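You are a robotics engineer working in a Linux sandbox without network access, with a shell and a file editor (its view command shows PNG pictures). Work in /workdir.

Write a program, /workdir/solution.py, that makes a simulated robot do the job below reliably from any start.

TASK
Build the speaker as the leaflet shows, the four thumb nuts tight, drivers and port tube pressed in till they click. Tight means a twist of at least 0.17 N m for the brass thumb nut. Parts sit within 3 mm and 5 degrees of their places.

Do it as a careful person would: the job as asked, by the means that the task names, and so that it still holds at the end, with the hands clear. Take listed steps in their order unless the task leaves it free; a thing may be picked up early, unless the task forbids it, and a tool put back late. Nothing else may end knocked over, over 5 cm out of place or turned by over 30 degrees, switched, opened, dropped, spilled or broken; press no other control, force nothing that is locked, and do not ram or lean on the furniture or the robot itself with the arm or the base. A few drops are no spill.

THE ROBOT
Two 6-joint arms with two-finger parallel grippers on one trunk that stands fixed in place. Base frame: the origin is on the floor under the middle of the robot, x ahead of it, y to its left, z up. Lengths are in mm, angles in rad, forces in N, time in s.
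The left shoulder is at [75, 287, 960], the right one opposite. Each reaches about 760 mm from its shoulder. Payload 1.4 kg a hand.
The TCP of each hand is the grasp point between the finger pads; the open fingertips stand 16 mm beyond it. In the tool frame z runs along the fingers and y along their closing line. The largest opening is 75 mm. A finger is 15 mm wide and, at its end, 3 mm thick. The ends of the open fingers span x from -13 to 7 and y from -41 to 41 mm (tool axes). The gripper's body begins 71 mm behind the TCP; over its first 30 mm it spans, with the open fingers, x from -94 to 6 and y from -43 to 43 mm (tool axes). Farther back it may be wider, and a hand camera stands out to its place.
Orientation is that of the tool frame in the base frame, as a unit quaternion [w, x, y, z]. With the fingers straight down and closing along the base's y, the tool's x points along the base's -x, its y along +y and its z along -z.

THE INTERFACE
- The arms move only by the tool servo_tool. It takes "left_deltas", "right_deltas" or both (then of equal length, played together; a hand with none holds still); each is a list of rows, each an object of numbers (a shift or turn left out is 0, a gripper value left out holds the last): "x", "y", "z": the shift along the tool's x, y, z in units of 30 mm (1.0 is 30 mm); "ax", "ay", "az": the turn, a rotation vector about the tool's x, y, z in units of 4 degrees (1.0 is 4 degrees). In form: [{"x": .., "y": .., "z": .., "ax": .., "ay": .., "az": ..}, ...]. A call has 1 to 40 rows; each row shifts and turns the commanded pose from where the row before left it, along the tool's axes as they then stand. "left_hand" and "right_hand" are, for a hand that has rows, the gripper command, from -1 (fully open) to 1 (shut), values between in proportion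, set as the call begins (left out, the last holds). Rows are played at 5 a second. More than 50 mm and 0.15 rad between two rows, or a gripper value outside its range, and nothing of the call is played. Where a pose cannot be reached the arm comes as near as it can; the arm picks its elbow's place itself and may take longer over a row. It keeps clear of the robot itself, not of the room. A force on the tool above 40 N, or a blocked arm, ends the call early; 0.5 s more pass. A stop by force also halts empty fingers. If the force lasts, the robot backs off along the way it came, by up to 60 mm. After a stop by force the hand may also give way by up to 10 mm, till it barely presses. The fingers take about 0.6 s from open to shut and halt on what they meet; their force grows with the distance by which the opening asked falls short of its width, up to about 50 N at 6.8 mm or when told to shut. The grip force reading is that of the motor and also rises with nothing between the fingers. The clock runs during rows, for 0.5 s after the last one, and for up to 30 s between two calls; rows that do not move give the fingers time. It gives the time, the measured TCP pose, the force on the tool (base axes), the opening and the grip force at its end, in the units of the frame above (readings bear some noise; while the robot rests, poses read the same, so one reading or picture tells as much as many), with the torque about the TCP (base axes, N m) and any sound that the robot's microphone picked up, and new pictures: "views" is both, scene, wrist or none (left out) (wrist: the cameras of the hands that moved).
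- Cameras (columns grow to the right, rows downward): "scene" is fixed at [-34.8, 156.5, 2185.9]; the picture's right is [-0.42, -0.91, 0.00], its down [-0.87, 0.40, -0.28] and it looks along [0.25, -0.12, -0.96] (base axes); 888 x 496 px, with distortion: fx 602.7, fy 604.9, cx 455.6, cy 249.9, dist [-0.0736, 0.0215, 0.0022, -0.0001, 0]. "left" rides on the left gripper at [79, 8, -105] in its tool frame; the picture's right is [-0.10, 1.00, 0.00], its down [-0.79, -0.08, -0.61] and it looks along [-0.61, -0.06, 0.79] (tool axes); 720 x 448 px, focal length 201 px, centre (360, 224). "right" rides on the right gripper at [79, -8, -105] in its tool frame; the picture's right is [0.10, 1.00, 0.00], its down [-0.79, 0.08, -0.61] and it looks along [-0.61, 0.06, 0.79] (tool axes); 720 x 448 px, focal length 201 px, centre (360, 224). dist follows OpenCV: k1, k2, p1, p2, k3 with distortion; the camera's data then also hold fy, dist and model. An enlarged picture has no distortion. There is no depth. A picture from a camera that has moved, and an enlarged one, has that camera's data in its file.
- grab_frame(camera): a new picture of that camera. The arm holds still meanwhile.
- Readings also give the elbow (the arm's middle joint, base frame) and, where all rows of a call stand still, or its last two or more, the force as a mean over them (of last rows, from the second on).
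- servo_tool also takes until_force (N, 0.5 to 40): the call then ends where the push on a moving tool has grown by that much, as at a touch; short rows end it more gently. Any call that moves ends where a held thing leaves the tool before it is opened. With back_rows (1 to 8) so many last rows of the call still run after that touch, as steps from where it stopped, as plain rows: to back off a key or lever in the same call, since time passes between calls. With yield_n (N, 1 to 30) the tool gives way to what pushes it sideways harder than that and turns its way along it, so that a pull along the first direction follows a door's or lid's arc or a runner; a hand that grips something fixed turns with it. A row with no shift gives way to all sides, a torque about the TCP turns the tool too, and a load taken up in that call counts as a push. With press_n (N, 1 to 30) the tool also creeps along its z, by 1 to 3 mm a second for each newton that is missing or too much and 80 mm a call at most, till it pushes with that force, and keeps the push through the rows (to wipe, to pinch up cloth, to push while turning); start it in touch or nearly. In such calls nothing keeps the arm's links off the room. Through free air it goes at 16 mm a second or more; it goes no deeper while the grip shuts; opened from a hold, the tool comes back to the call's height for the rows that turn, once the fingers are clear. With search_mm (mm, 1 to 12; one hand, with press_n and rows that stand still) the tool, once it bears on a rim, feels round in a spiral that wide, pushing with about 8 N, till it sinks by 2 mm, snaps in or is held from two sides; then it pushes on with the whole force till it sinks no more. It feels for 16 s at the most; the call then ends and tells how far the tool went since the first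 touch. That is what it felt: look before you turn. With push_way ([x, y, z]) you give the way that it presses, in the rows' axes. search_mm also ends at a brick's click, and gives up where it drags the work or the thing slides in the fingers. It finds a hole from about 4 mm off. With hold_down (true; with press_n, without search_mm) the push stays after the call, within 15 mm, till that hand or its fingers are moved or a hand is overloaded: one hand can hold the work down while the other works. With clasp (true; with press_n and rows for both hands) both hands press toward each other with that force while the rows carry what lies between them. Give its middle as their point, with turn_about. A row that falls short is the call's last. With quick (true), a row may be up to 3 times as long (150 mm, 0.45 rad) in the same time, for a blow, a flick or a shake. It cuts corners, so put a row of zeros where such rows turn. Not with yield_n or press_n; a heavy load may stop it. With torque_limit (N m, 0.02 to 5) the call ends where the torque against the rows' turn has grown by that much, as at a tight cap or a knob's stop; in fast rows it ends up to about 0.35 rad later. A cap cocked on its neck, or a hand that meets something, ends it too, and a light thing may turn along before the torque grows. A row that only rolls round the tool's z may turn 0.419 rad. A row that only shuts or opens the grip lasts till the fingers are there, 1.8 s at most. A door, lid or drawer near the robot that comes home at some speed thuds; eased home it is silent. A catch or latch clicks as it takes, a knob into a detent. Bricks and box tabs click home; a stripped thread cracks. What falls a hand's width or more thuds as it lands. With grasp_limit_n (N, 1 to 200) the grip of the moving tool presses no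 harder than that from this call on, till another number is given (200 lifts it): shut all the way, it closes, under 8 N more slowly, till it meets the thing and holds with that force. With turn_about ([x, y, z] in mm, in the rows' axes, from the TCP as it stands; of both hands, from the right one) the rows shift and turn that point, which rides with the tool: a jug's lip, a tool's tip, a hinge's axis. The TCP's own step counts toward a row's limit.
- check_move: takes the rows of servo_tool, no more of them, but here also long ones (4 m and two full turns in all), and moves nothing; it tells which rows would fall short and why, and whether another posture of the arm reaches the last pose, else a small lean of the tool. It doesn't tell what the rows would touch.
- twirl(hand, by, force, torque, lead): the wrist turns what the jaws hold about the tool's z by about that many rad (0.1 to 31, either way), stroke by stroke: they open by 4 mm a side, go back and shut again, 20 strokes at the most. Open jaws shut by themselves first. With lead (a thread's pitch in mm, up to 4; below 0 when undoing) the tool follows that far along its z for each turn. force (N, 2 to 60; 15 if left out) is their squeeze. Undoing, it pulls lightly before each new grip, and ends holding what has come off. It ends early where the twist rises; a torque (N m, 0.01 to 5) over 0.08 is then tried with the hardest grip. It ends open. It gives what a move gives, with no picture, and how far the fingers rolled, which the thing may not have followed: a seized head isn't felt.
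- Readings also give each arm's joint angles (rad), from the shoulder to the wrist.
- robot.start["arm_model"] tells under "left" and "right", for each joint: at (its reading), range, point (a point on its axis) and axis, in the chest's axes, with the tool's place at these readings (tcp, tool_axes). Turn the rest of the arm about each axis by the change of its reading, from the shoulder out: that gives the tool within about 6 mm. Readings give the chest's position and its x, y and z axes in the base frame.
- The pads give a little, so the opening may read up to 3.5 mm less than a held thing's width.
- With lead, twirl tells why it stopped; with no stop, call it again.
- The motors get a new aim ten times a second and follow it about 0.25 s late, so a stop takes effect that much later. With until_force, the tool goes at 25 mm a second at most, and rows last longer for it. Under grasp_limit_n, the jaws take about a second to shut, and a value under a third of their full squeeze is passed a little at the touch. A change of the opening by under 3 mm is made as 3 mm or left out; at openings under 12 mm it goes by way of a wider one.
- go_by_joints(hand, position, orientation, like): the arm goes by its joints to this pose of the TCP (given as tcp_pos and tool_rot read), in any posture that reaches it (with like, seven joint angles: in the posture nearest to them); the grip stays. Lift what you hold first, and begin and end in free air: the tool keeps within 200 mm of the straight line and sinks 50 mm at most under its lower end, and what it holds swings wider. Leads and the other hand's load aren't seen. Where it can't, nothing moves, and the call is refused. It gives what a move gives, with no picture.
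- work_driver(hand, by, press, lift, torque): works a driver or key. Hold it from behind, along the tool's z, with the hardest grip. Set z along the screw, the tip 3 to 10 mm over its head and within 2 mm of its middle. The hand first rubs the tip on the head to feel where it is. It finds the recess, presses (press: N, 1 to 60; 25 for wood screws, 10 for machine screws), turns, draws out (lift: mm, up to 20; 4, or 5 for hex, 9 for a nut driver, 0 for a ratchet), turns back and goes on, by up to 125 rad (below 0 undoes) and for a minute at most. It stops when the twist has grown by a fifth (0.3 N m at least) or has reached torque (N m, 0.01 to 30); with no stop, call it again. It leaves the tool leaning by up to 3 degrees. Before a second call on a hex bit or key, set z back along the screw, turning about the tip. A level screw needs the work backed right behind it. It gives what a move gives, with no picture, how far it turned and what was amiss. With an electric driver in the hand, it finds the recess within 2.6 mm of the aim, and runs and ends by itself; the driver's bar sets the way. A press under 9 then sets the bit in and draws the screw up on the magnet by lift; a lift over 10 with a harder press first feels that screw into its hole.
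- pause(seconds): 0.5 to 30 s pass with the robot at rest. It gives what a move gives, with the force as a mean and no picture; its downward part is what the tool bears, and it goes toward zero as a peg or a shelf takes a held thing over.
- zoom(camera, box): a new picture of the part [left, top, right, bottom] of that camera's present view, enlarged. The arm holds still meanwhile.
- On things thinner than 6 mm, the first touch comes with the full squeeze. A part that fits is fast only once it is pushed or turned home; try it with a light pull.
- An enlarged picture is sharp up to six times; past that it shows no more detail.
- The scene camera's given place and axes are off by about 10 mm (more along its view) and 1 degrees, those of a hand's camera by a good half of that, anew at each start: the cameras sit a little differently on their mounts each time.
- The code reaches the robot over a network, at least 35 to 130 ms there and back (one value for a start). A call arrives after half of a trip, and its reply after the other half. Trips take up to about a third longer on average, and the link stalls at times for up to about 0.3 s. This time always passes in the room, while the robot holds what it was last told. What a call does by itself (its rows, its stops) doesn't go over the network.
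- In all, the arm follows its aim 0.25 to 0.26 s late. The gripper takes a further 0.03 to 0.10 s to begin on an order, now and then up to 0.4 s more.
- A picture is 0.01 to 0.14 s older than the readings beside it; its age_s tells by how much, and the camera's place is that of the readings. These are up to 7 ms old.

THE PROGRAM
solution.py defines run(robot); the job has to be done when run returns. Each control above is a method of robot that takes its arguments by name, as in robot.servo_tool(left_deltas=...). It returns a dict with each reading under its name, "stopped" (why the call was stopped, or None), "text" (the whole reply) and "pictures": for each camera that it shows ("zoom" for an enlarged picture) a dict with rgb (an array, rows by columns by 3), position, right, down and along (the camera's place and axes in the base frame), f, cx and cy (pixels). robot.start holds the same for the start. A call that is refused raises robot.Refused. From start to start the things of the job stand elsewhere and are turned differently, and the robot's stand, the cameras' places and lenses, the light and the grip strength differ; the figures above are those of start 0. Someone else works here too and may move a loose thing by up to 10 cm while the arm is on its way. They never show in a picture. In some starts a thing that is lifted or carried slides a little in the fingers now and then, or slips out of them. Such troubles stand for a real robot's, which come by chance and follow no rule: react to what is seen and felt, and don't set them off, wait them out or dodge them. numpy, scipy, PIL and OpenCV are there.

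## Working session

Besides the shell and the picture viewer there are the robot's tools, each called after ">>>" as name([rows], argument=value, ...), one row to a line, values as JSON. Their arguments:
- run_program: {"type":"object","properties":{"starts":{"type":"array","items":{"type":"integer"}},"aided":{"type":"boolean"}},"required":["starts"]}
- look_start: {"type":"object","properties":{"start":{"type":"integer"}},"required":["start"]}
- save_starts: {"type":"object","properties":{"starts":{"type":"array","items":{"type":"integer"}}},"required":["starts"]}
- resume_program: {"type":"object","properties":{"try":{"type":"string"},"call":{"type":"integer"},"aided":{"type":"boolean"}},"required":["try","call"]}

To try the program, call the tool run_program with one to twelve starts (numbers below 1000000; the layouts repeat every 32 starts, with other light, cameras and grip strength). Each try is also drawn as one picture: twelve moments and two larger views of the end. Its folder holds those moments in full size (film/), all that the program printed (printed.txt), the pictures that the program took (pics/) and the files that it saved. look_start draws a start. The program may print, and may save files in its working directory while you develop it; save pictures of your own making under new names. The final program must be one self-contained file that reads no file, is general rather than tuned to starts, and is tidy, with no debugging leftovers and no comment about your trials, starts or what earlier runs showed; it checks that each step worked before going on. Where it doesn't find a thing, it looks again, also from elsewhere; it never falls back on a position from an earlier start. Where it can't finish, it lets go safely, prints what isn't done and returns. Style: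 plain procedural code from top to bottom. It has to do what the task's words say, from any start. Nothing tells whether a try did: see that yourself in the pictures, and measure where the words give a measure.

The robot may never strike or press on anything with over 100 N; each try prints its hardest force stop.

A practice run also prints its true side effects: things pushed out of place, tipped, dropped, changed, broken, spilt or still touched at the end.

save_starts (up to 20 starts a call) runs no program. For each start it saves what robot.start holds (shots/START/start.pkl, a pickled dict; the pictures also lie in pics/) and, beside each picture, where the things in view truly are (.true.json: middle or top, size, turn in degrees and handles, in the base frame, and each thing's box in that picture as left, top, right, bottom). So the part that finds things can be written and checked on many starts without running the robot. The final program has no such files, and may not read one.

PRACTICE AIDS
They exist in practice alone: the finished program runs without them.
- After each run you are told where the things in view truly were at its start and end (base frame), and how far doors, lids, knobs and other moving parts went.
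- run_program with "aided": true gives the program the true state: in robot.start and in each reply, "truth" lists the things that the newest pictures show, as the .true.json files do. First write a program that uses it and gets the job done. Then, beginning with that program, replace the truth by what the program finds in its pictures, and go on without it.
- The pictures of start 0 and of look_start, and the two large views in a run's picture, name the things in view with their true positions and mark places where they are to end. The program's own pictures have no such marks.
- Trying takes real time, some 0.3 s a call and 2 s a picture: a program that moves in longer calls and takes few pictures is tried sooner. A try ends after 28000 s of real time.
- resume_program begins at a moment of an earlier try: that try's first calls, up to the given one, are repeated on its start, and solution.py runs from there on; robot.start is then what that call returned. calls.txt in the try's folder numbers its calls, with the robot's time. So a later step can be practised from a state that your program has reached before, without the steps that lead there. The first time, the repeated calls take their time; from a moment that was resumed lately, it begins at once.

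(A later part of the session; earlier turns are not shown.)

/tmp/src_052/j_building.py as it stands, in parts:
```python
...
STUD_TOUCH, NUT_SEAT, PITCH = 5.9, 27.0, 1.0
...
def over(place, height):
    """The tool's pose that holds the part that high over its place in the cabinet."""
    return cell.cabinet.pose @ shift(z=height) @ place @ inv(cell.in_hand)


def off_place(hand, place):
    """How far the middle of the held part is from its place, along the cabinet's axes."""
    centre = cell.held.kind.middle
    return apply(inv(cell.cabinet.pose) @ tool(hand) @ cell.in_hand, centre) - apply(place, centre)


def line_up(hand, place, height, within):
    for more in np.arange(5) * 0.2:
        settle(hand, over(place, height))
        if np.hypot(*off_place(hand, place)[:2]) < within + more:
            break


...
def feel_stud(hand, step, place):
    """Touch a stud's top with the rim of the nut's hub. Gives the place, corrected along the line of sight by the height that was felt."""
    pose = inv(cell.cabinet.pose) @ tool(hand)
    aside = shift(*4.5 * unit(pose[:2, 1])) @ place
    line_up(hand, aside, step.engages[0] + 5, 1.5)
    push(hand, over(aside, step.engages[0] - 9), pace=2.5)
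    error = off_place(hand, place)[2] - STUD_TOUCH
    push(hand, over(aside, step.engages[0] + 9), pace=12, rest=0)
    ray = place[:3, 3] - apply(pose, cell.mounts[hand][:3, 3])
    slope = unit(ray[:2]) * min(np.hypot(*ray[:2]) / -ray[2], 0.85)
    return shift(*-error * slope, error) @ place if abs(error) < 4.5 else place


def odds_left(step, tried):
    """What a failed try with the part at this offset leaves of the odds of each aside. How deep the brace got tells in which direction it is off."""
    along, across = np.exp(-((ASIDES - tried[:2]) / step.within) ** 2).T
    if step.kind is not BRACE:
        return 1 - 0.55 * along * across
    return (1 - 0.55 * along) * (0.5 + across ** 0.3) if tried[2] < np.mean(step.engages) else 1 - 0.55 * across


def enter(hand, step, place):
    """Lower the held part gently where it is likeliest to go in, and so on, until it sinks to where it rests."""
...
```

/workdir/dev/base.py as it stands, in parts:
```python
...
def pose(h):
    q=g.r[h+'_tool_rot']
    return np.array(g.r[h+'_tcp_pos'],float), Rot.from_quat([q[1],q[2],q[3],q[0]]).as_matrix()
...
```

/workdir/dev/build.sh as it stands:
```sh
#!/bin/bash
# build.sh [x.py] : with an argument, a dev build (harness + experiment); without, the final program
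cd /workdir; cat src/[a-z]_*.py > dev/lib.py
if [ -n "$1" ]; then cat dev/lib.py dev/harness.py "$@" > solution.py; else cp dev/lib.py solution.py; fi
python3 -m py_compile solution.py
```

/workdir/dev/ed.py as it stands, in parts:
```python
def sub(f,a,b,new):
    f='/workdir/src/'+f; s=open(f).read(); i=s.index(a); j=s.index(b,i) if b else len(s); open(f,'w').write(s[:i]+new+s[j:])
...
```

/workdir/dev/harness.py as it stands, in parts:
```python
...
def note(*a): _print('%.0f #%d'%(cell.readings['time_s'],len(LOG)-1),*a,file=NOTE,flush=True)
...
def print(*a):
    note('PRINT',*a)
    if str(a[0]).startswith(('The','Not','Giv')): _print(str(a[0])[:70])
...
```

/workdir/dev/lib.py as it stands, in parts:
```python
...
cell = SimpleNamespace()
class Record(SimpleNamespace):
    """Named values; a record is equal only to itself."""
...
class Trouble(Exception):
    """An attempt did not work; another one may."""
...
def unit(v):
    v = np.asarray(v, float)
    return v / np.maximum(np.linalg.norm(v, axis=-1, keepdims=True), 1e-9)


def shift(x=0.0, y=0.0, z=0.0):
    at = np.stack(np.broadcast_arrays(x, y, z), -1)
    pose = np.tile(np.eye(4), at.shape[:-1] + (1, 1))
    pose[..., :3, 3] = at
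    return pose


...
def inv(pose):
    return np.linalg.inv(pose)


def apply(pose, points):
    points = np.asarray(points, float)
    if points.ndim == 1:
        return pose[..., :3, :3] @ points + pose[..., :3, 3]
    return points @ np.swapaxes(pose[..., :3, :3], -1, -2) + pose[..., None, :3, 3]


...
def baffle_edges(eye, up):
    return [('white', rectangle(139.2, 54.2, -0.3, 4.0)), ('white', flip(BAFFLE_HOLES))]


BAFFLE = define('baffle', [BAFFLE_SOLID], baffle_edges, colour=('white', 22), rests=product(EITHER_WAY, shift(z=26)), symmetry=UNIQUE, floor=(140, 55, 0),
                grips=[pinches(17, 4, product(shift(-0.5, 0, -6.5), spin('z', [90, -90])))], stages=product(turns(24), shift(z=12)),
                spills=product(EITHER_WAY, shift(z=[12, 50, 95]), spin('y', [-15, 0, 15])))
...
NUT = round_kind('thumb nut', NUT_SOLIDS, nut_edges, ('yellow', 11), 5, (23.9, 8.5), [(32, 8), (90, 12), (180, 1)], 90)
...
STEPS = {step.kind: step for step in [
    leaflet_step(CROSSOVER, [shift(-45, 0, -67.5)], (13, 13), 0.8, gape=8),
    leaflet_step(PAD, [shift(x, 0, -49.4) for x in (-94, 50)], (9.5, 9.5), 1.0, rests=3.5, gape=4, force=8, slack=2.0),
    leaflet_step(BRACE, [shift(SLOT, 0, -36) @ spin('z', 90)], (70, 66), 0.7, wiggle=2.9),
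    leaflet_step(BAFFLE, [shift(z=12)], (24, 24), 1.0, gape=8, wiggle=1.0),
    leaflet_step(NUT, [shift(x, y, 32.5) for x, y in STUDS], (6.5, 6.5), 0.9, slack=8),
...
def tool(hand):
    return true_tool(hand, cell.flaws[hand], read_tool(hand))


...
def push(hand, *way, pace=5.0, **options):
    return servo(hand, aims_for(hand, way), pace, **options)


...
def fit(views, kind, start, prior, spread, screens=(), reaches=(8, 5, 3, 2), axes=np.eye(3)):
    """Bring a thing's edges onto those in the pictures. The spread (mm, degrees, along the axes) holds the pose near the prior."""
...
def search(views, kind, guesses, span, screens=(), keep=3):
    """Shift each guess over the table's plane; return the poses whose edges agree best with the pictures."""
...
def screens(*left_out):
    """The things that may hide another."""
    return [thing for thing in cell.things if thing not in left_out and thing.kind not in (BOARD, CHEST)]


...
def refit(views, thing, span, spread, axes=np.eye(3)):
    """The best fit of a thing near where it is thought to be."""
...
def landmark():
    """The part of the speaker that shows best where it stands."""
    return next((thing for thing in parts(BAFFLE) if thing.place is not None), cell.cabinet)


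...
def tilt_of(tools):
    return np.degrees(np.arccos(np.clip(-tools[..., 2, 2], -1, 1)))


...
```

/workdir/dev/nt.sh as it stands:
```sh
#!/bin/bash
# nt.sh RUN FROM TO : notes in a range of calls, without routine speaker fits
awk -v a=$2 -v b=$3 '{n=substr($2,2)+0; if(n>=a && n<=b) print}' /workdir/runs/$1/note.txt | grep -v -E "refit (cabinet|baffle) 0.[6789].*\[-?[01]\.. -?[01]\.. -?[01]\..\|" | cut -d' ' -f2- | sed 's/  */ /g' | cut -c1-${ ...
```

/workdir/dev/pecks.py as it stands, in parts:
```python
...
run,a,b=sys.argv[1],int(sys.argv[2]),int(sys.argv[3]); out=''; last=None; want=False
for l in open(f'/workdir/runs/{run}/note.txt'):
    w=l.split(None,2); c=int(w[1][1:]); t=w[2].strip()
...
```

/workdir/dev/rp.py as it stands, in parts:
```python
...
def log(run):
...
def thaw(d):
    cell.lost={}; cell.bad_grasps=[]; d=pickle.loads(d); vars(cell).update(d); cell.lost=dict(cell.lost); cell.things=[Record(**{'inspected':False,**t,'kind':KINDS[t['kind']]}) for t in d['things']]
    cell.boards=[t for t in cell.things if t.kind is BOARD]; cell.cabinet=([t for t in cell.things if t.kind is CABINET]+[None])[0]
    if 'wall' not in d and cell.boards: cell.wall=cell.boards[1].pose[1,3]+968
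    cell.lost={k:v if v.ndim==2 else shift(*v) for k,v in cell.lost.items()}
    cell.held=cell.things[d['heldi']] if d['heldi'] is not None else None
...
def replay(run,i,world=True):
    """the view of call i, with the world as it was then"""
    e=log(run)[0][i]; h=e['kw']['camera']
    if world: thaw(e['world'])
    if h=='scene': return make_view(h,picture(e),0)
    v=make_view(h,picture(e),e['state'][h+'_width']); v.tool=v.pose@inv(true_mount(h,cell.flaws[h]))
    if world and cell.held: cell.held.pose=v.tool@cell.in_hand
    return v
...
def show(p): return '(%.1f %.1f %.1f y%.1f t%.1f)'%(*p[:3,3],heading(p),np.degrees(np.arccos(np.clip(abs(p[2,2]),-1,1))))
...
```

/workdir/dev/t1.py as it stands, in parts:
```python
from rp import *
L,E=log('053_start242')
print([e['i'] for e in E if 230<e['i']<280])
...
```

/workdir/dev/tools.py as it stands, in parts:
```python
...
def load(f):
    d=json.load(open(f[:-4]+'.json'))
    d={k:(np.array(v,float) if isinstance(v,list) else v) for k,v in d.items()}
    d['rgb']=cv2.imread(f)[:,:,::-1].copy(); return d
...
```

View /workdir/dev/a.png

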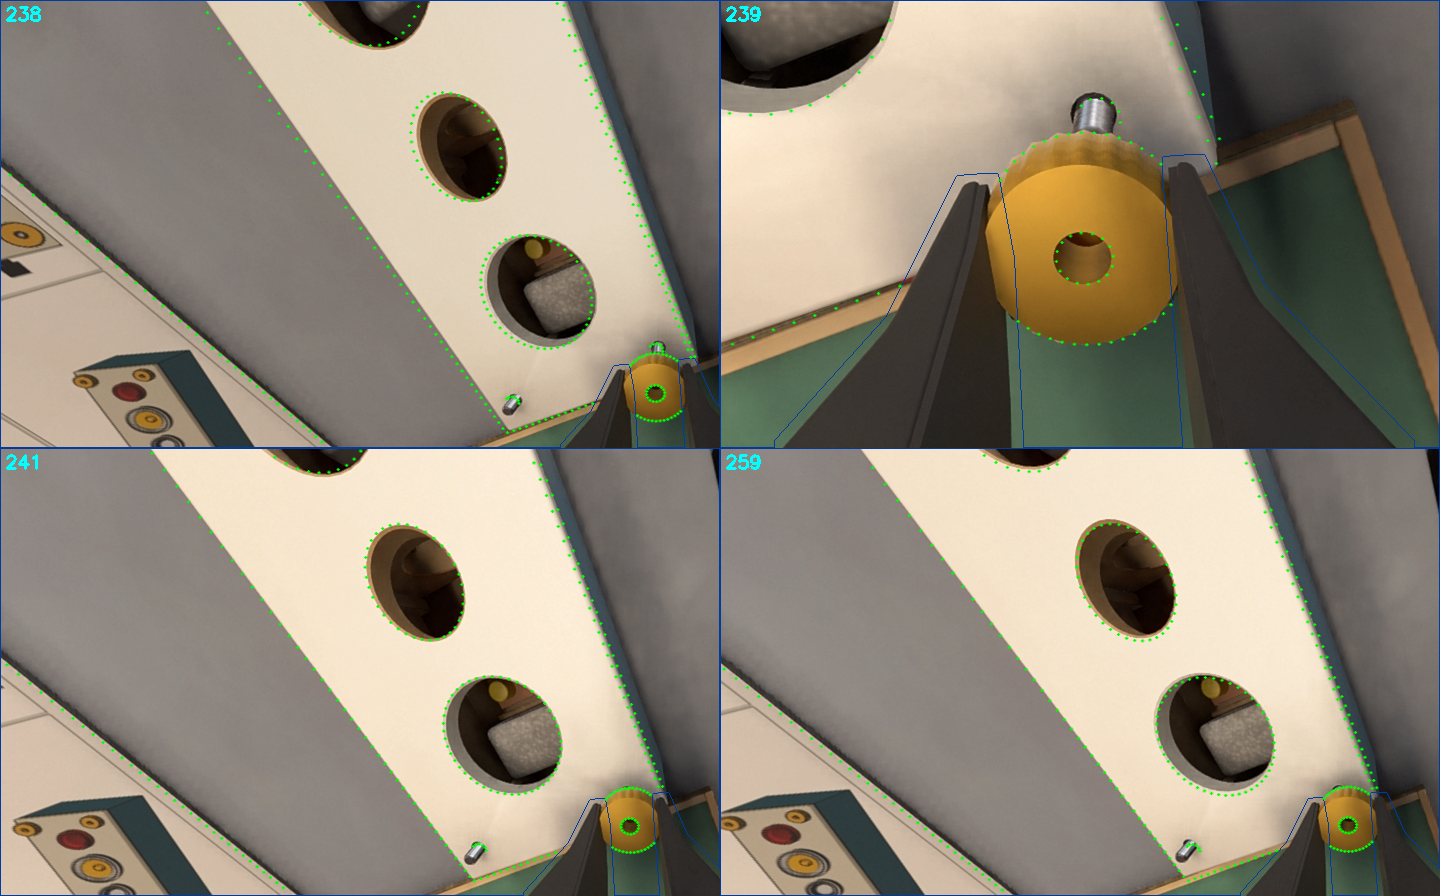

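```bash
cd /workdir; dev/nt.sh 053_start242 438 545 150 | grep -v -E "PECK" | awk '/FELT|refit|let go/ || ($5+0<8.5)' | cut -c1-80; cd dev; cat > t2.py <<'E'
from rp import *
run='053_start242'
L,E=log(run)
for i in (241,243,246,261,265,270,337,357,360,440,443,520,525,530,535,540):
    T=L[i]['r'].get('truth') or []
    print(i,[(t['name'][-5:],np.round(t['centre'],1).tolist(),round(t['yaw']),round(t['tilt'])) for t in T if t['name'].endswith(('cabinet','nut','baffle')) and t['centre'][1]>0])
v=replay(run,241); print(show(cell.cabinet.pose), show(inv(cell.cabinet.pose)@v.tool), show(cell.in_hand))
E
python3 t2.py
```

```text
#440 off [-0.7 -3.8 4.4|0.1 -0.2 -0.1] F [-1. 1. 6.] w 21.4
#441 FELT [-0.5 0.2 -1.5|0.0 0.0 0.0]
#443 off [0.7 -0.0 6.2|0.1 -0.3 -0.0] F [-0. 1. 5.] w 21.4
#446 off [0.8 -0.6 6.0|0.1 -0.4 -0.2] F [-0. 2. 7.] w 21.4
#449 off [-0.6 1.8 6.1|0.1 0.1 -0.0] F [-1. 0. 5.] w 21.4
#452 off [-0.8 0.1 6.2|0.0 -0.2 0.1] F [0. 2. 5.] w 21.4
#454 refit thumb nut 0.72 n41 [0.1 0.2 -0.7|0.1 -0.1 -0.0]
#458 off [-0.4 -3.7 3.8|0.0 -0.5 -0.2] F [1. 1. 6.] w 21.4
#459 FELT [-0.7 0.3 -2.1|0.0 0.0 0.0]
#461 off [1.4 1.9 6.2|0.2 -0.2 0.0] F [-1. 0. 4.] w 21.4
#464 off [0.3 -0.7 6.0|0.1 -0.2 -0.1] F [1. 1. 6.] w 21.4
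#467 off [-1.5 0.7 6.2|0.0 0.0 -0.2] F [-1. 0. 5.] w 21.4
#471 off [0.2 1.6 6.2|0.2 0.2 0.0] F [0. 1. 5.] w 21.4
#473 refit thumb nut 0.73 n42 [0.1 0.1 -0.3|0.1 -0.2 -0.0]
#477 off [-1.0 -3.9 3.4|0.3 -0.3 0.2] F [0. 0. 6.] w 21.4
#478 FELT [-0.8 0.3 -2.5|0.0 0.0 0.0]
#480 off [2.8 -0.0 6.0|0.2 -0.3 0.2] F [-3. 2. 5.] w 21.4
#484 off [1.5 -0.6 6.0|0.2 0.1 0.0] F [-1. 1. 6.] w 21.4
#488 off [0.2 -0.8 5.9|-0.0 -0.5 0.0] F [1. 2. 6.] w 21.4
#492 off [-2.2 -1.5 6.1|0.0 -0.2 -0.0] F [-2. 1. 5.] w 21.4
#494 refit thumb nut 0.72 n41 [-0.0 0.0 -0.1|-0.1 0.0 -0.0]
#498 off [-1.5 -3.6 3.3|0.2 -0.1 0.1] F [-1. 1. 5.] w 21.4
#499 FELT [-0.8 0.3 -2.6|0.0 0.0 0.0]
#501 off [-1.8 0.1 5.8|0.2 -0.3 0.2] F [0. 1. 6.] w 21.4
#504 off [0.1 1.9 6.0|0.1 -0.4 -0.1] F [0. 0. 6.] w 21.4
#507 off [-1.0 -2.0 6.0|0.1 0.1 -0.2] F [-0. 2. 6.] w 21.4
#510 off [2.1 1.6 5.9|0.1 -0.0 -0.2] F [0. 2. 5.] w 21.4
#512 refit thumb nut 0.72 n42 [-0.0 0.0 0.1|0.1 -0.0 -0.0]
#516 off [-1.0 -4.0 3.4|0.2 -0.4 0.1] F [-0. 0. 5.] w 21.4
#517 FELT [-0.8 0.4 -2.5|0.0 0.0 0.0]
#520 off [1.1 -1.9 6.2|-0.1 -0.0 0.1] F [-0. 1. 6.] w 21.4
#523 off [-1.4 2.5 5.8|0.0 -0.2 -0.1] F [1. 1. 6.] w 21.4
#526 off [-1.7 0.5 6.0|0.2 -0.4 -0.2] F [1. 1. 4.] w 21.4
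#529 off [1.8 0.9 6.0|-0.2 0.0 -0.1] F [-0. 2. 5.] w 21.4
#531 refit thumb nut 0.72 n41 [0.0 -0.0 -0.1|0.1 -0.1 -0.0]
#535 off [-0.1 -3.8 3.1|-0.0 -0.5 -0.0] F [2. 3. 7.] w 21.4
#536 FELT [-0.9 0.3 -2.8|0.0 0.0 0.0]
#538 off [0.9 2.9 0.5|0.0 0.0 -0.1] F [-1. -1. -2.] w 21.4
#539 off [0.6 2.9 0.2|0.2 0.0 -0.1] F [2. 1. 4.] w 21.4
#539 let go F [1.6 1.3 4.5] T [ 0.07 0.02 -0.03] w 21.4 g 58.2 
#544 refit thumb nut 0.65 n57 [1.0 -0.8 -0.0|-0.0 0.0 -0.1]
#544 refit thumb nut 0.76 n67 [1.2 -0.4 -1.9|1.1 -1.9 0.6]
#544 CHECKPOINT fill thumb nut real 1402 cpu 131
241 [('binet', [319.0, 79.0, 794.0], -91, 0), ('affle', [319.0, 71.0, 831.0], -90, 0), ('b nut', [278.0, 196.0, 863.0], -82, 0)]
243 [('binet', [319.0, 79.0, 794.0], -91, 0), ('affle', [319.0, 71.0, 831.0], -90, 0), ('b nut', [272.0, 197.0, 856.0], -82, 0)]
246 [('binet', [319.0, 79.0, 794.0], -91, 0), ('affle', [319.0, 71.0, 831.0], -90, 0), ('b nut', [278.0, 197.0, 856.0], -81, 0)]
261 [('binet', [319.0, 79.0, 794.0], -91, 0), ('affle', [319.0, 71.0, 831.0], -90, 0), ('b nut', [271.0, 197.0, 852.0], -82, 1)]
265 [('binet', [319.0, 79.0, 794.0], -91, 0), ('affle', [319.0, 71.0, 831.0], -90, 0), ('b nut', [275.0, 196.0, 857.0], -82, 1)]
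270 [('binet', [319.0, 79.0, 794.0], -91, 0), ('affle', [319.0, 71.0, 831.0], -90, 0), ('b nut', [275.0, 196.0, 857.0], -82, 1)]
337 [('binet', [319.0, 79.0, 794.0], -91, 0), ('affle', [319.0, 71.0, 831.0], -90, 0), ('b nut', [272.0, 197.0, 856.0], 5, 0)]
357 [('binet', [319.0, 79.0, 794.0], -91, 0), ('affle', [319.0, 71.0, 831.0], -90, 0), ('b nut', [271.0, 198.0, 852.0], 6, 1)]
360 [('binet', [319.0, 79.0, 794.0], -91, 0), ('affle', [319.0, 71.0, 831.0], -90, 0), ('b nut', [276.0, 196.0, 857.0], 6, 1)]
440 [('binet', [319.0, 79.0, 794.0], -91, 0), ('affle', [319.0, 71.0, 831.0], -90, 0), ('b nut', [273.0, 198.0, 856.0], -84, 1)]
443 [('binet', [319.0, 79.0, 794.0], -91, 0), ('affle', [319.0, 71.0, 831.0], -90, 0), ('b nut', [277.0, 197.0, 857.0], -84, 1)]
520 [('binet', [319.0, 79.0, 794.0], -91, 0), ('affle', [319.0, 70.0, 831.0], -90, 0), ('b nut', [275.0, 196.0, 857.0], -84, 1)]
525 [('binet', [319.0, 79.0, 794.0], -91, 0), ('affle', [319.0, 70.0, 831.0], -90, 0), ('b nut', [277.0, 199.0, 861.0], -84, 1)]
530 [('binet', [319.0, 79.0, 794.0], -91, 0), ('affle', [319.0, 70.0, 831.0], -90, 0), ('b nut', [276.0, 196.0, 860.0], -84, 1)]
535 [('binet', [319.0, 79.0, 794.0], -91, 0), ('affle', [319.0, 70.0, 831.0], -90, 0), ('b nut', [273.0, 196.0, 857.0], -83, 1)]
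540 [('binet', [319.0, 79.0, 794.0], -91, 0), ('affle', [319.0, 71.0, 831.0], -90, 0), ('b nut', [280.0, 196.0, 850.0], -83, 0)]
(318.2 77.5 824.1 y-89.4 t0.1) (-125.4 -41.9 51.4 y-15.4 t7.8) (-0.5 -0.3 7.6 y179.7 t7.9)
```

```bash
cd /workdir/dev; cat > t2.py <<'E'
from rp import *
import re,os
rows=[]
for d in sorted(glob.glob('/workdir/runs/04[0-7]_*')+glob.glob('/workdir/runs/053_*')):
    run=os.path.basename(d); L,E=log(run)
    N=open(d+'/note.txt').read().split('\n')
    pecks=0; felt=None
    for k,l in enumerate(N):
        if 'TAKE' in l: pecks=0; felt=None
        if 'PECK' in l: pecks+=1
        if 'FELT' in l: felt=np.array(re.search(r'\[([^|]*)\|',l).group(1).split(),float)
        if 'let go' not in l or felt is None: continue
        i=int(re.search(r'#(\d+)',l).group(1))
        nx=[m for m in N[k+1:k+6] if 'refit thumb nut' in m]
        if not nx or ' off [' not in N[k-1] or float(nx[0].split()[5])<0.4: continue
        off=np.array(re.search(r'off \[([^|]*)\|',N[k-1]).group(1).split(),float)
        j=[e['i'] for e in E if e['i']<i][-1]
        thaw(L[j]['world']); h=cell.active; cell.readings=L[i]['state']; tl=inv(cell.cabinet.pose)@tool(h)
        ax=np.array([unit(tl[:2,0]),unit(tl[:2,1])])
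        cen=apply(inv(tl),(0,0,12))
        rows.append((h=='left',pecks,*ax@off[:2],*ax@felt[:2],felt[2],tilt_of(tl),*unit(ax@-tl[:2,3]),off[2],i,run))
pickle.dump(rows,open('/tmp/rows.pkl','wb'))
r=np.array([x[:-1] for x in rows],float)
for h in (0,1):
    s=r[r[:,0]==h]; print('left' if h else 'right',len(s),'pecks',s[:,1].mean().round(1),'off',s[:,2:4].mean(0).round(2),s[:,2:4].std(0).round(2),'felt',s[:,4:7].mean(0).round(2),s[:,4:7].std(0).round(2))
for x in rows:
    if x[0]: print(x[-1],x[-2],'n%d'%x[1],np.round(x[2:4],1),'felt',np.round(x[4:7],1),'tilt %.0f'%x[7],'centre dir',np.round(x[8:10],1),'z',x[10])
E
python3 t2.py
```

```text
right 193 pecks 3.9 off [-0.29  0.  ] [0.72 0.63] felt [-0.32  0.04 -0.61] [1.01 0.1  1.42]
left 66 pecks 7.1 off [-0.25 -0.24] [1.06 1.06] felt [-0.01 -0.01 -0.21] [0.69 0.07 1.13]
040_start118 227 n4 [-1.1 -1.1] felt [-0.6 -0.  -0.7] tilt 7 centre dir [-0.5 -0.8] z 0.3
040_start118 343 n14 [ 2.3 -0. ] felt [ 0.  0. -0.] tilt 9 centre dir [1.  0.3] z 0.2
040_start121 421 n23 [ 0.6 -2.4] felt [-0.1 -0.1 -0.9] tilt 24 centre dir [1.  0.1] z 0.2
040_start124 270 n3 [0.4 1.1] felt [-0.3 -0.1 -0.5] tilt 8 centre dir [-0.7  0.8] z 0.3
040_start124 396 n3 [ 0.1 -0.5] felt [0.2 0.  0.3] tilt 7 centre dir [ 0. -1.] z 0.4
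040_start125 271 n2 [-0.5 -0.4] felt [1.2 0.1 1.5] tilt 8 centre dir [ 0.5 -0.9] z 0.1
040_start125 362 n7 [0. 0.] felt [ 0.4 -0.   0.5] tilt 14 centre dir [ 0.7 -0.7] z -0.1
040_start126 360 n12 [-2.6  0.6] felt [1.8 0.2 2.2] tilt 8 centre dir [-0.5 -0.9] z -0.4
040_start127 287 n2 [ 0.4 -0.4] felt [-0.1  0.  -0.2] tilt 0 centre dir [ 0.5 -0.9] z -0.0
040_start127 399 n2 [-1.1 -0.4] felt [-0.1 -0.1 -0.2] tilt 7 centre dir [ 0.1 -1. ] z 0.1
040_start141 383 n2 [-0.3 -0.4] felt [0.7 0.  0.8] tilt 7 centre dir [ 0.2 -1. ] z 0.1
040_start141 502 n2 [-0.  -0.9] felt [0.2 0.  0.3] tilt 7 centre dir [0.7 0.7] z 0.2
041_start128 262 n5 [-0.7  0.9] felt [-0.9 -0.2 -1.9] tilt 8 centre dir [-0.7 -0.7] z 0.1
041_start128 406 n13 [0.4 0.5] felt [-1.  -0.1 -3.1] tilt 16 centre dir [-0.4 -0.9] z -0.2
041_start128 508 n2 [-0.6 -0.5] felt [-0.1 -0.  -0.2] tilt 7 centre dir [-1.   0.2] z 0.3
041_start134 366 n19 [-2.9 -0.1] felt [1.7 0.1 2. ] tilt 7 centre dir [-0.4 -0.9] z -0.1
041_start136 328 n17 [-0.9 -1.2] felt [0. 0. 0.] tilt 7 centre dir [-0.3 -0.9] z 0.2
041_start139 362 n2 [-0.2 -0.2] felt [-0.4 -0.  -0.4] tilt 30 centre dir [-0.3 -1. ] z 0.3
041_start143 340 n3 [-0.7 -0.8] felt [1.  0.1 1.2] tilt 7 centre dir [ 0.2 -1. ] z 0.2
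041_start143 445 n5 [0.7 0.8] felt [-0.4  0.  -0.8] tilt 6 centre dir [-0.9 -0.3] z -0.0
041_start147 563 n5 [-1.1 -1.2] felt [ 0.4 -0.   0.5] tilt 23 centre dir [-0.3 -1. ] z 0.2
043_start153 558 n3 [ 0.6 -1. ] felt [0.1 0.1 0.8] tilt 22 centre dir [1. 0.] z 0.2
044_start157 305 n2 [0.3 0.1] felt [0.6 0.1 1.2] tilt 7 centre dir [-1.  -0.2] z 0.1
044_start157 383 n2 [0.5 0.6] felt [-0.1 -0.  -0.2] tilt 8 centre dir [-0.8 -0.6] z 0.1
045_start160 255 n2 [0.3 1.8] felt [0.  0.  0.1] tilt 7 centre dir [ 0.8 -0.6] z 0.3
045_start160 363 n2 [-1.2 -0.2] felt [-0.5 -0.1 -0.6] tilt 6 centre dir [ 0.1 -1. ] z 0.0
045_start166 332 n10 [-2.5 -0.5] felt [1.3 0.1 1.5] tilt 8 centre dir [-0.5 -0.9] z 0.1
045_start168 337 n12 [ 0.4 -1.6] felt [ 0.   0.  -0.1] tilt 7 centre dir [-0.1 -1. ] z -0.0
045_start168 408 n2 [ 0.1 -0.7] felt [1.1 0.1 1.4] tilt 22 centre dir [ 0.5 -0.9] z 0.3
045_start175 232 n5 [-0.3 -1.5] felt [0.2 0.  0.2] tilt 7 centre dir [ 0.2 -1. ] z 0.2
045_start175 404 n23 [0.3 0.9] felt [-0.4  0.  -0.9] tilt 7 centre dir [-0.9 -0.3] z -0.0
045_start183 434 n9 [-0.6  0.7] felt [ 0.4 -0.   0.5] tilt 6 centre dir [-0.4 -0.9] z 0.1
045_start185 602 n12 [ 1.2 -0.9] felt [-0.2 -0.1 -1.8] tilt 24 centre dir [1.  0.1] z 0.1
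045_start189 236 n5 [-2.   1.7] felt [-0.2 -0.1 -0.8] tilt 15 centre dir [0.9 0.4] z -0.0
045_start189 363 n13 [-0.5  1.9] felt [-0.8 -0.1 -1.6] tilt 7 centre dir [0.5 0.9] z -0.1
046_start200 322 n4 [ 0.9 -0.9] felt [-0.7 -0.1 -0.9] tilt 6 centre dir [-0.1 -1. ] z 0.2
046_start200 392 n2 [ 0.7 -0.3] felt [0.9 0.  1.1] tilt 22 centre dir [ 0.5 -0.9] z 0.4
046_start217 441 n18 [0.7 1.3] felt [-0.8 -0.1 -2.5] tilt 17 centre dir [1. 0.] z 0.0
046_start249 388 n3 [-0.8 -0.9] felt [0.5 0.1 0.6] tilt 22 centre dir [-0.3 -1. ] z 0.4
046_start281 349 n3 [-1.9 -1.2] felt [0.9 0.  1.1] tilt 30 centre dir [-0.3 -1. ] z 0.1
047_start226 243 n5 [-0.5 -1.6] felt [-1.  -0.1 -1.3] tilt 6 centre dir [-0. -1.] z 0.6
047_start226 345 n10 [-0.3  2.4] felt [-0.9 -0.  -1.9] tilt 7 centre dir [0.7 0.7] z 0.8
047_start227 395 n8 [-1.4 -0.9] felt [0.3 0.  0.4] tilt 7 centre dir [ 0. -1.] z 0.1
047_start228 360 n4 [-0.1  0.7] felt [0.5 0.1 1. ] tilt 8 centre dir [1. 0.] z 0.1
047_start236 310 n2 [-0.5  0.2] felt [0.3 0.1 0.4] tilt 6 centre dir [-0.7 -0.7] z 0.2
047_start237 314 n2 [ 0.3 -0.7] felt [-0.5 -0.1 -0.7] tilt 6 centre dir [ 0.2 -1. ] z 0.1
047_start237 383 n2 [0.4 0.5] felt [-0.4  0.  -0.9] tilt 7 centre dir [0.5 0.9] z 0.0
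047_start238 274 n22 [1.5 0.2] felt [-0.9 -0.  -1.4] tilt 1 centre dir [ 0.7 -0.7] z -0.0
047_start238 300 n2 [-0.2 -0.6] felt [-0.1 -0.  -0.1] tilt 7 centre dir [ 0.2 -1. ] z 0.2
047_start238 373 n4 [1.5 1.1] felt [-0.6 -0.1 -1.4] tilt 7 centre dir [-0.9 -0.3] z -0.1
053_start242 205 n2 [0.5 0.2] felt [-1.5 -0.1 -2. ] tilt 7 centre dir [0.1 1. ] z -0.1
053_start242 539 n27 [-0.2 -3. ] felt [-0.9 -0.1 -2.8] tilt 15 centre dir [ 0.9 -0.5] z 0.2
053_start242 677 n12 [ 1.5 -0.3] felt [-0.1  0.  -0.1] tilt 7 centre dir [-1.   0.2] z 0.4
053_start246 282 n7 [-0.4 -0.9] felt [-0.5 -0.1 -0.6] tilt 7 centre dir [-0.6 -0.8] z 0.3
053_start246 377 n3 [-0.3 -0.6] felt [-0.2 -0.  -0.2] tilt 7 centre dir [ 0. -1.] z 0.3
053_start252 272 n8 [-0.1  2.5] felt [-0.1 -0.  -0.6] tilt 16 centre dir [-0.7  0.8] z 0.3
053_start252 375 n7 [ 1.1 -0.4] felt [-0.6 -0.  -1.3] tilt 7 centre dir [1. 0.] z 0.3
053_start254 407 n8 [-2.5 -0.3] felt [1.6 0.1 1.9] tilt 9 centre dir [-0.5 -0.9] z 0.2
053_start255 360 n9 [-2.2 -0.6] felt [0.6 0.1 0.8] tilt 6 centre dir [-0.7 -0.7] z 0.2
053_start255 469 n7 [ 0.9 -0.8] felt [-0.6 -0.  -1.4] tilt 8 centre dir [1.  0.1] z 0.2
053_start256 338 n7 [-2.  -0.6] felt [-0.6 -0.1 -1. ] tilt 1 centre dir [-0.3 -1. ] z 0.1
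053_start256 406 n2 [-0.8 -1. ] felt [-0.3 -0.  -0.3] tilt 7 centre dir [ 0. -1.] z 0.3
053_start259 355 n17 [ 0.3 -2.3] felt [0. 0. 0.] tilt 8 centre dir [-1.   0.2] z 0.0
053_start264 438 n3 [-0.4  0.1] felt [-0.1 -0.  -0.1] tilt 6 centre dir [-0. -1.] z 0.6
053_start264 507 n2 [ 0.2 -0.1] felt [ 0.  0. -0.] tilt 22 centre dir [ 0.5 -0.8] z 0.3
053_start266 561 n5 [-1.2 -1.5] felt [ 0.1 -0.   0.2] tilt 6 centre dir [ 0.1 -1. ] z 0.0
```

```bash
cd /workdir/dev; cat > t3.py <<'E'
from rp import *
import re,os,lib,sys
rows=pickle.load(open('/tmp/rows.pkl','rb'))
out=[]
def local_kind(at,r):
    def edges(eye,up): return [(n,e[np.linalg.norm(e[:,:2]-at[:2],axis=1)<r]) for n,e in baffle_edges(eye,up)]
    return Record(**{**vars(BAFFLE),'edges':edges})
for x in rows:
    if not x[0] and hash(x[-1])%2: continue
    run,i=x[-1],x[-2]; L,E=log(run)
    N=open(f'/workdir/runs/{run}/note.txt').read().split('\n')
    k=[k for k,l in enumerate(N) if 'let go' in l and f'#{i} ' in l][0]
    fl=[l for l in N[:k] if 'FELT' in l][-1]; jf=int(re.search(r'#(\d+)',fl).group(1))
    j=[e['i'] for e in E if e['i']<jf][-1]
    v=replay(run,j); mark=landmark(); h=cell.active
    # true entry position of the nut in the world
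    cell.readings=L[i]['state']; nut=tool(h)@cell.in_hand
    tl=tool(h); ax=np.array([unit(tl[:2,0]),unit(tl[:2,1])])
    place=min(STEPS[NUT].places,key=lambda p:np.linalg.norm((cell.cabinet.pose@p-nut)[:3,3]))
    rel=inv(mark.place)@place
    res=[]
    base=refit([v],mark,3,[3,3,1.5,.4,.4,1.5])
    fits=[base.pose]
    for sp in ([3,3,3,1,1,1.5],[3,3,3,2,2,1.5],[3,3,1.5,.15,.15,1.5]): fits.append(fit([v],BAFFLE,base.pose,mark.pose,sp,screens(mark)).pose)
    for r in (60,90,130): 
        kd=local_kind(rel[:3,3],r); fits.append(fit([v],kd,base.pose,base.pose,[2,2,1,.4,.4,.5],screens(mark),(5,3,2)).pose)
    for p in fits:
        s=(p@rel)[:3,3]; ray=s-v.pose[:3,3]; e=nut[:3,3]-s
        res.append(np.r_[ax@e[:2],e[2],ax@(e[:2]-ray[:2]/ray[2]*e[2])])
    out.append((x[0],np.array(res),x[8:10]))
pickle.dump(out,open('/tmp/out.pkl','wb'))
for h in (0,1):
    r=np.array([o[1] for o in out if o[0]==h]); print('hand',h,len(r)); print(np.c_[r.mean(0),r.std(0)])
E
time python3 t3.py
```

```text
hand 0 84
[[-0.61  0.02 -0.49 -0.52  0.    1.17  0.6   1.55  0.81  0.59]
 [-0.65  0.03 -0.65 -0.45  0.01  1.24  0.61  1.74  0.85  0.61]
 [-0.67  0.03 -0.71 -0.41 -0.    1.27  0.63  1.81  0.87  0.62]
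 [-0.61  0.03 -0.47 -0.54  0.02  1.1   0.64  1.39  0.79  0.62]
 [-0.85  0.07 -0.67 -0.6   0.04  1.02  0.6   1.51  0.78  0.58]
 [-0.64  0.04 -0.59 -0.49  0.02  1.26  0.65  1.77  0.88  0.63]
 [-0.62  0.02 -0.49 -0.53  0.01  1.21  0.61  1.66  0.82  0.6 ]]
hand 1 66
[[-0.27 -0.25 -0.05 -0.43 -0.26  0.93  1.05  1.14  1.09  1.06]
 [-0.2  -0.21  0.27 -0.53 -0.24  0.98  1.08  1.2   1.08  1.08]
 [-0.17 -0.2   0.45 -0.57 -0.24  1.02  1.08  1.36  1.09  1.09]
 [-0.27 -0.26 -0.07 -0.42 -0.27  0.93  1.04  1.09  1.09  1.05]
 [-0.33  0.    0.05 -0.56 -0.02  0.92  0.91  1.27  0.96  0.92]
 [ 0.1  -0.11  0.72 -0.63 -0.17  0.93  1.01  1.39  1.04  1.03]
 [-0.26 -0.17  0.01 -0.45 -0.19  0.92  1.03  1.16  1.06  1.03]]
real	0m46.872s
user	0m44.273s
sys	0m1.491s
```

```bash
cd /workdir; grep -c FELT runs/04[0-7]*/note.txt runs/053*/note.txt | awk -F: '{s+=$2} END {print s}'; grep -B1 -F "FELT [0.0 0.0 0.0|" runs/04[0-7]*/note.txt runs/053*/note.txt | grep off | cut -c1-120; cd dev; cat > e1.py <<'E'
from ed import *
sub('j_building.py','''    aside = shift(*4.5 * unit(pose[:2, 1])) @ place''','''def odds_left''','''    ray = place[:3, 3] - apply(pose, cell.mounts[hand][:3, 3])
    slope = unit(ray[:2]) * min(np.hypot(*ray[:2]) / -ray[2], 0.85)
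    for side in (4.5, -4.5, 0):
        aside = shift(*side * unit(pose[:2, 1])) @ place
        line_up(hand, aside, step.engages[0] + 5, 1.5)
        push(hand, over(aside, step.engages[0] - 9), pace=2.5)
        error = off_place(hand, place)[2] - STUD_TOUCH
        push(hand, over(aside, step.engages[0] + 9), pace=12, rest=0)
        if abs(error) < 4.5:
            return shift(*-error * slope, error) @ place
    raise Trouble('the stud was not felt where it was seen')


''')
E
cat ed.py; python3 e1.py; sed -n 38,62p ../src/j_building.py
```

```text
369
runs/040_start117/note.txt-767 #367   off [4.3 -3.5 5.9|0.3 -0.1 0.0] F [1. 0. 8.] w 22.1
runs/047_start234/note.txt-1289 #598   off [2.9 -1.6 -0.2|0.4 0.3 0.1] F [ 1. -0. -0.] w 21.3
runs/053_start242/note.txt-584 #261   off [-1.4 -4.8 -1.7|-0.2 0.1 -0.2] F [ 1. -0.  1.] w 21.4
runs/053_start242/note.txt-858 #357   off [-1.0 -5.3 -1.6|-0.4 0.2 0.1] F [1. 0. 3.] w 21.4
def sub(f,a,b,new):
    f='/workdir/src/'+f; s=open(f).read(); i=s.index(a); j=s.index(b,i) if b else len(s); open(f,'w').write(s[:i]+new+s[j:])
def rep(f,a,b):
    f='/workdir/src/'+f; s=open(f).read(); assert a in s,(f,a); open(f,'w').write(s.replace(a,b))
    for extra in (0, 4, 8):
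        push(hand, over(place, (step.rests or -3) - extra), pace=6)
        if off_place(hand, place)[2] < step.rests + np.clip((step.engages[1] - step.rests) / 3, 2.4, 5):
            return True
        check_hold(hand)
    return False


def feel_stud(hand, step, place):
    """Touch a stud's top with the rim of the nut's hub. Gives the place, corrected along the line of sight by the height that was felt."""
    pose = inv(cell.cabinet.pose) @ tool(hand)
    ray = place[:3, 3] - apply(pose, cell.mounts[hand][:3, 3])
    slope = unit(ray[:2]) * min(np.hypot(*ray[:2]) / -ray[2], 0.85)
    for side in (4.5, -4.5, 0):
        aside = shift(*side * unit(pose[:2, 1])) @ place
        line_up(hand, aside, step.engages[0] + 5, 1.5)
        push(hand, over(aside, step.engages[0] - 9), pace=2.5)
        error = off_place(hand, place)[2] - STUD_TOUCH
        push(hand, over(aside, step.engages[0] + 9), pace=12, rest=0)
        if abs(error) < 4.5:
            return shift(*-error * slope, error) @ place
    raise Trouble('the stud was not felt where it was seen')


def odds_left(step, tried):
```

```bash
cd /workdir; python3 dev/lint.py | tail -5; dev/build.sh dev/x0.py; rm -rf /tmp/src_055; cp -r src /tmp/src_055; df -h . | tail -1; du -sh runs
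```

```text
stored only []
max len 166 over 140: 23 lines 1996
/dev/vda        252G   17G   65G  21% /
14G	runs
```

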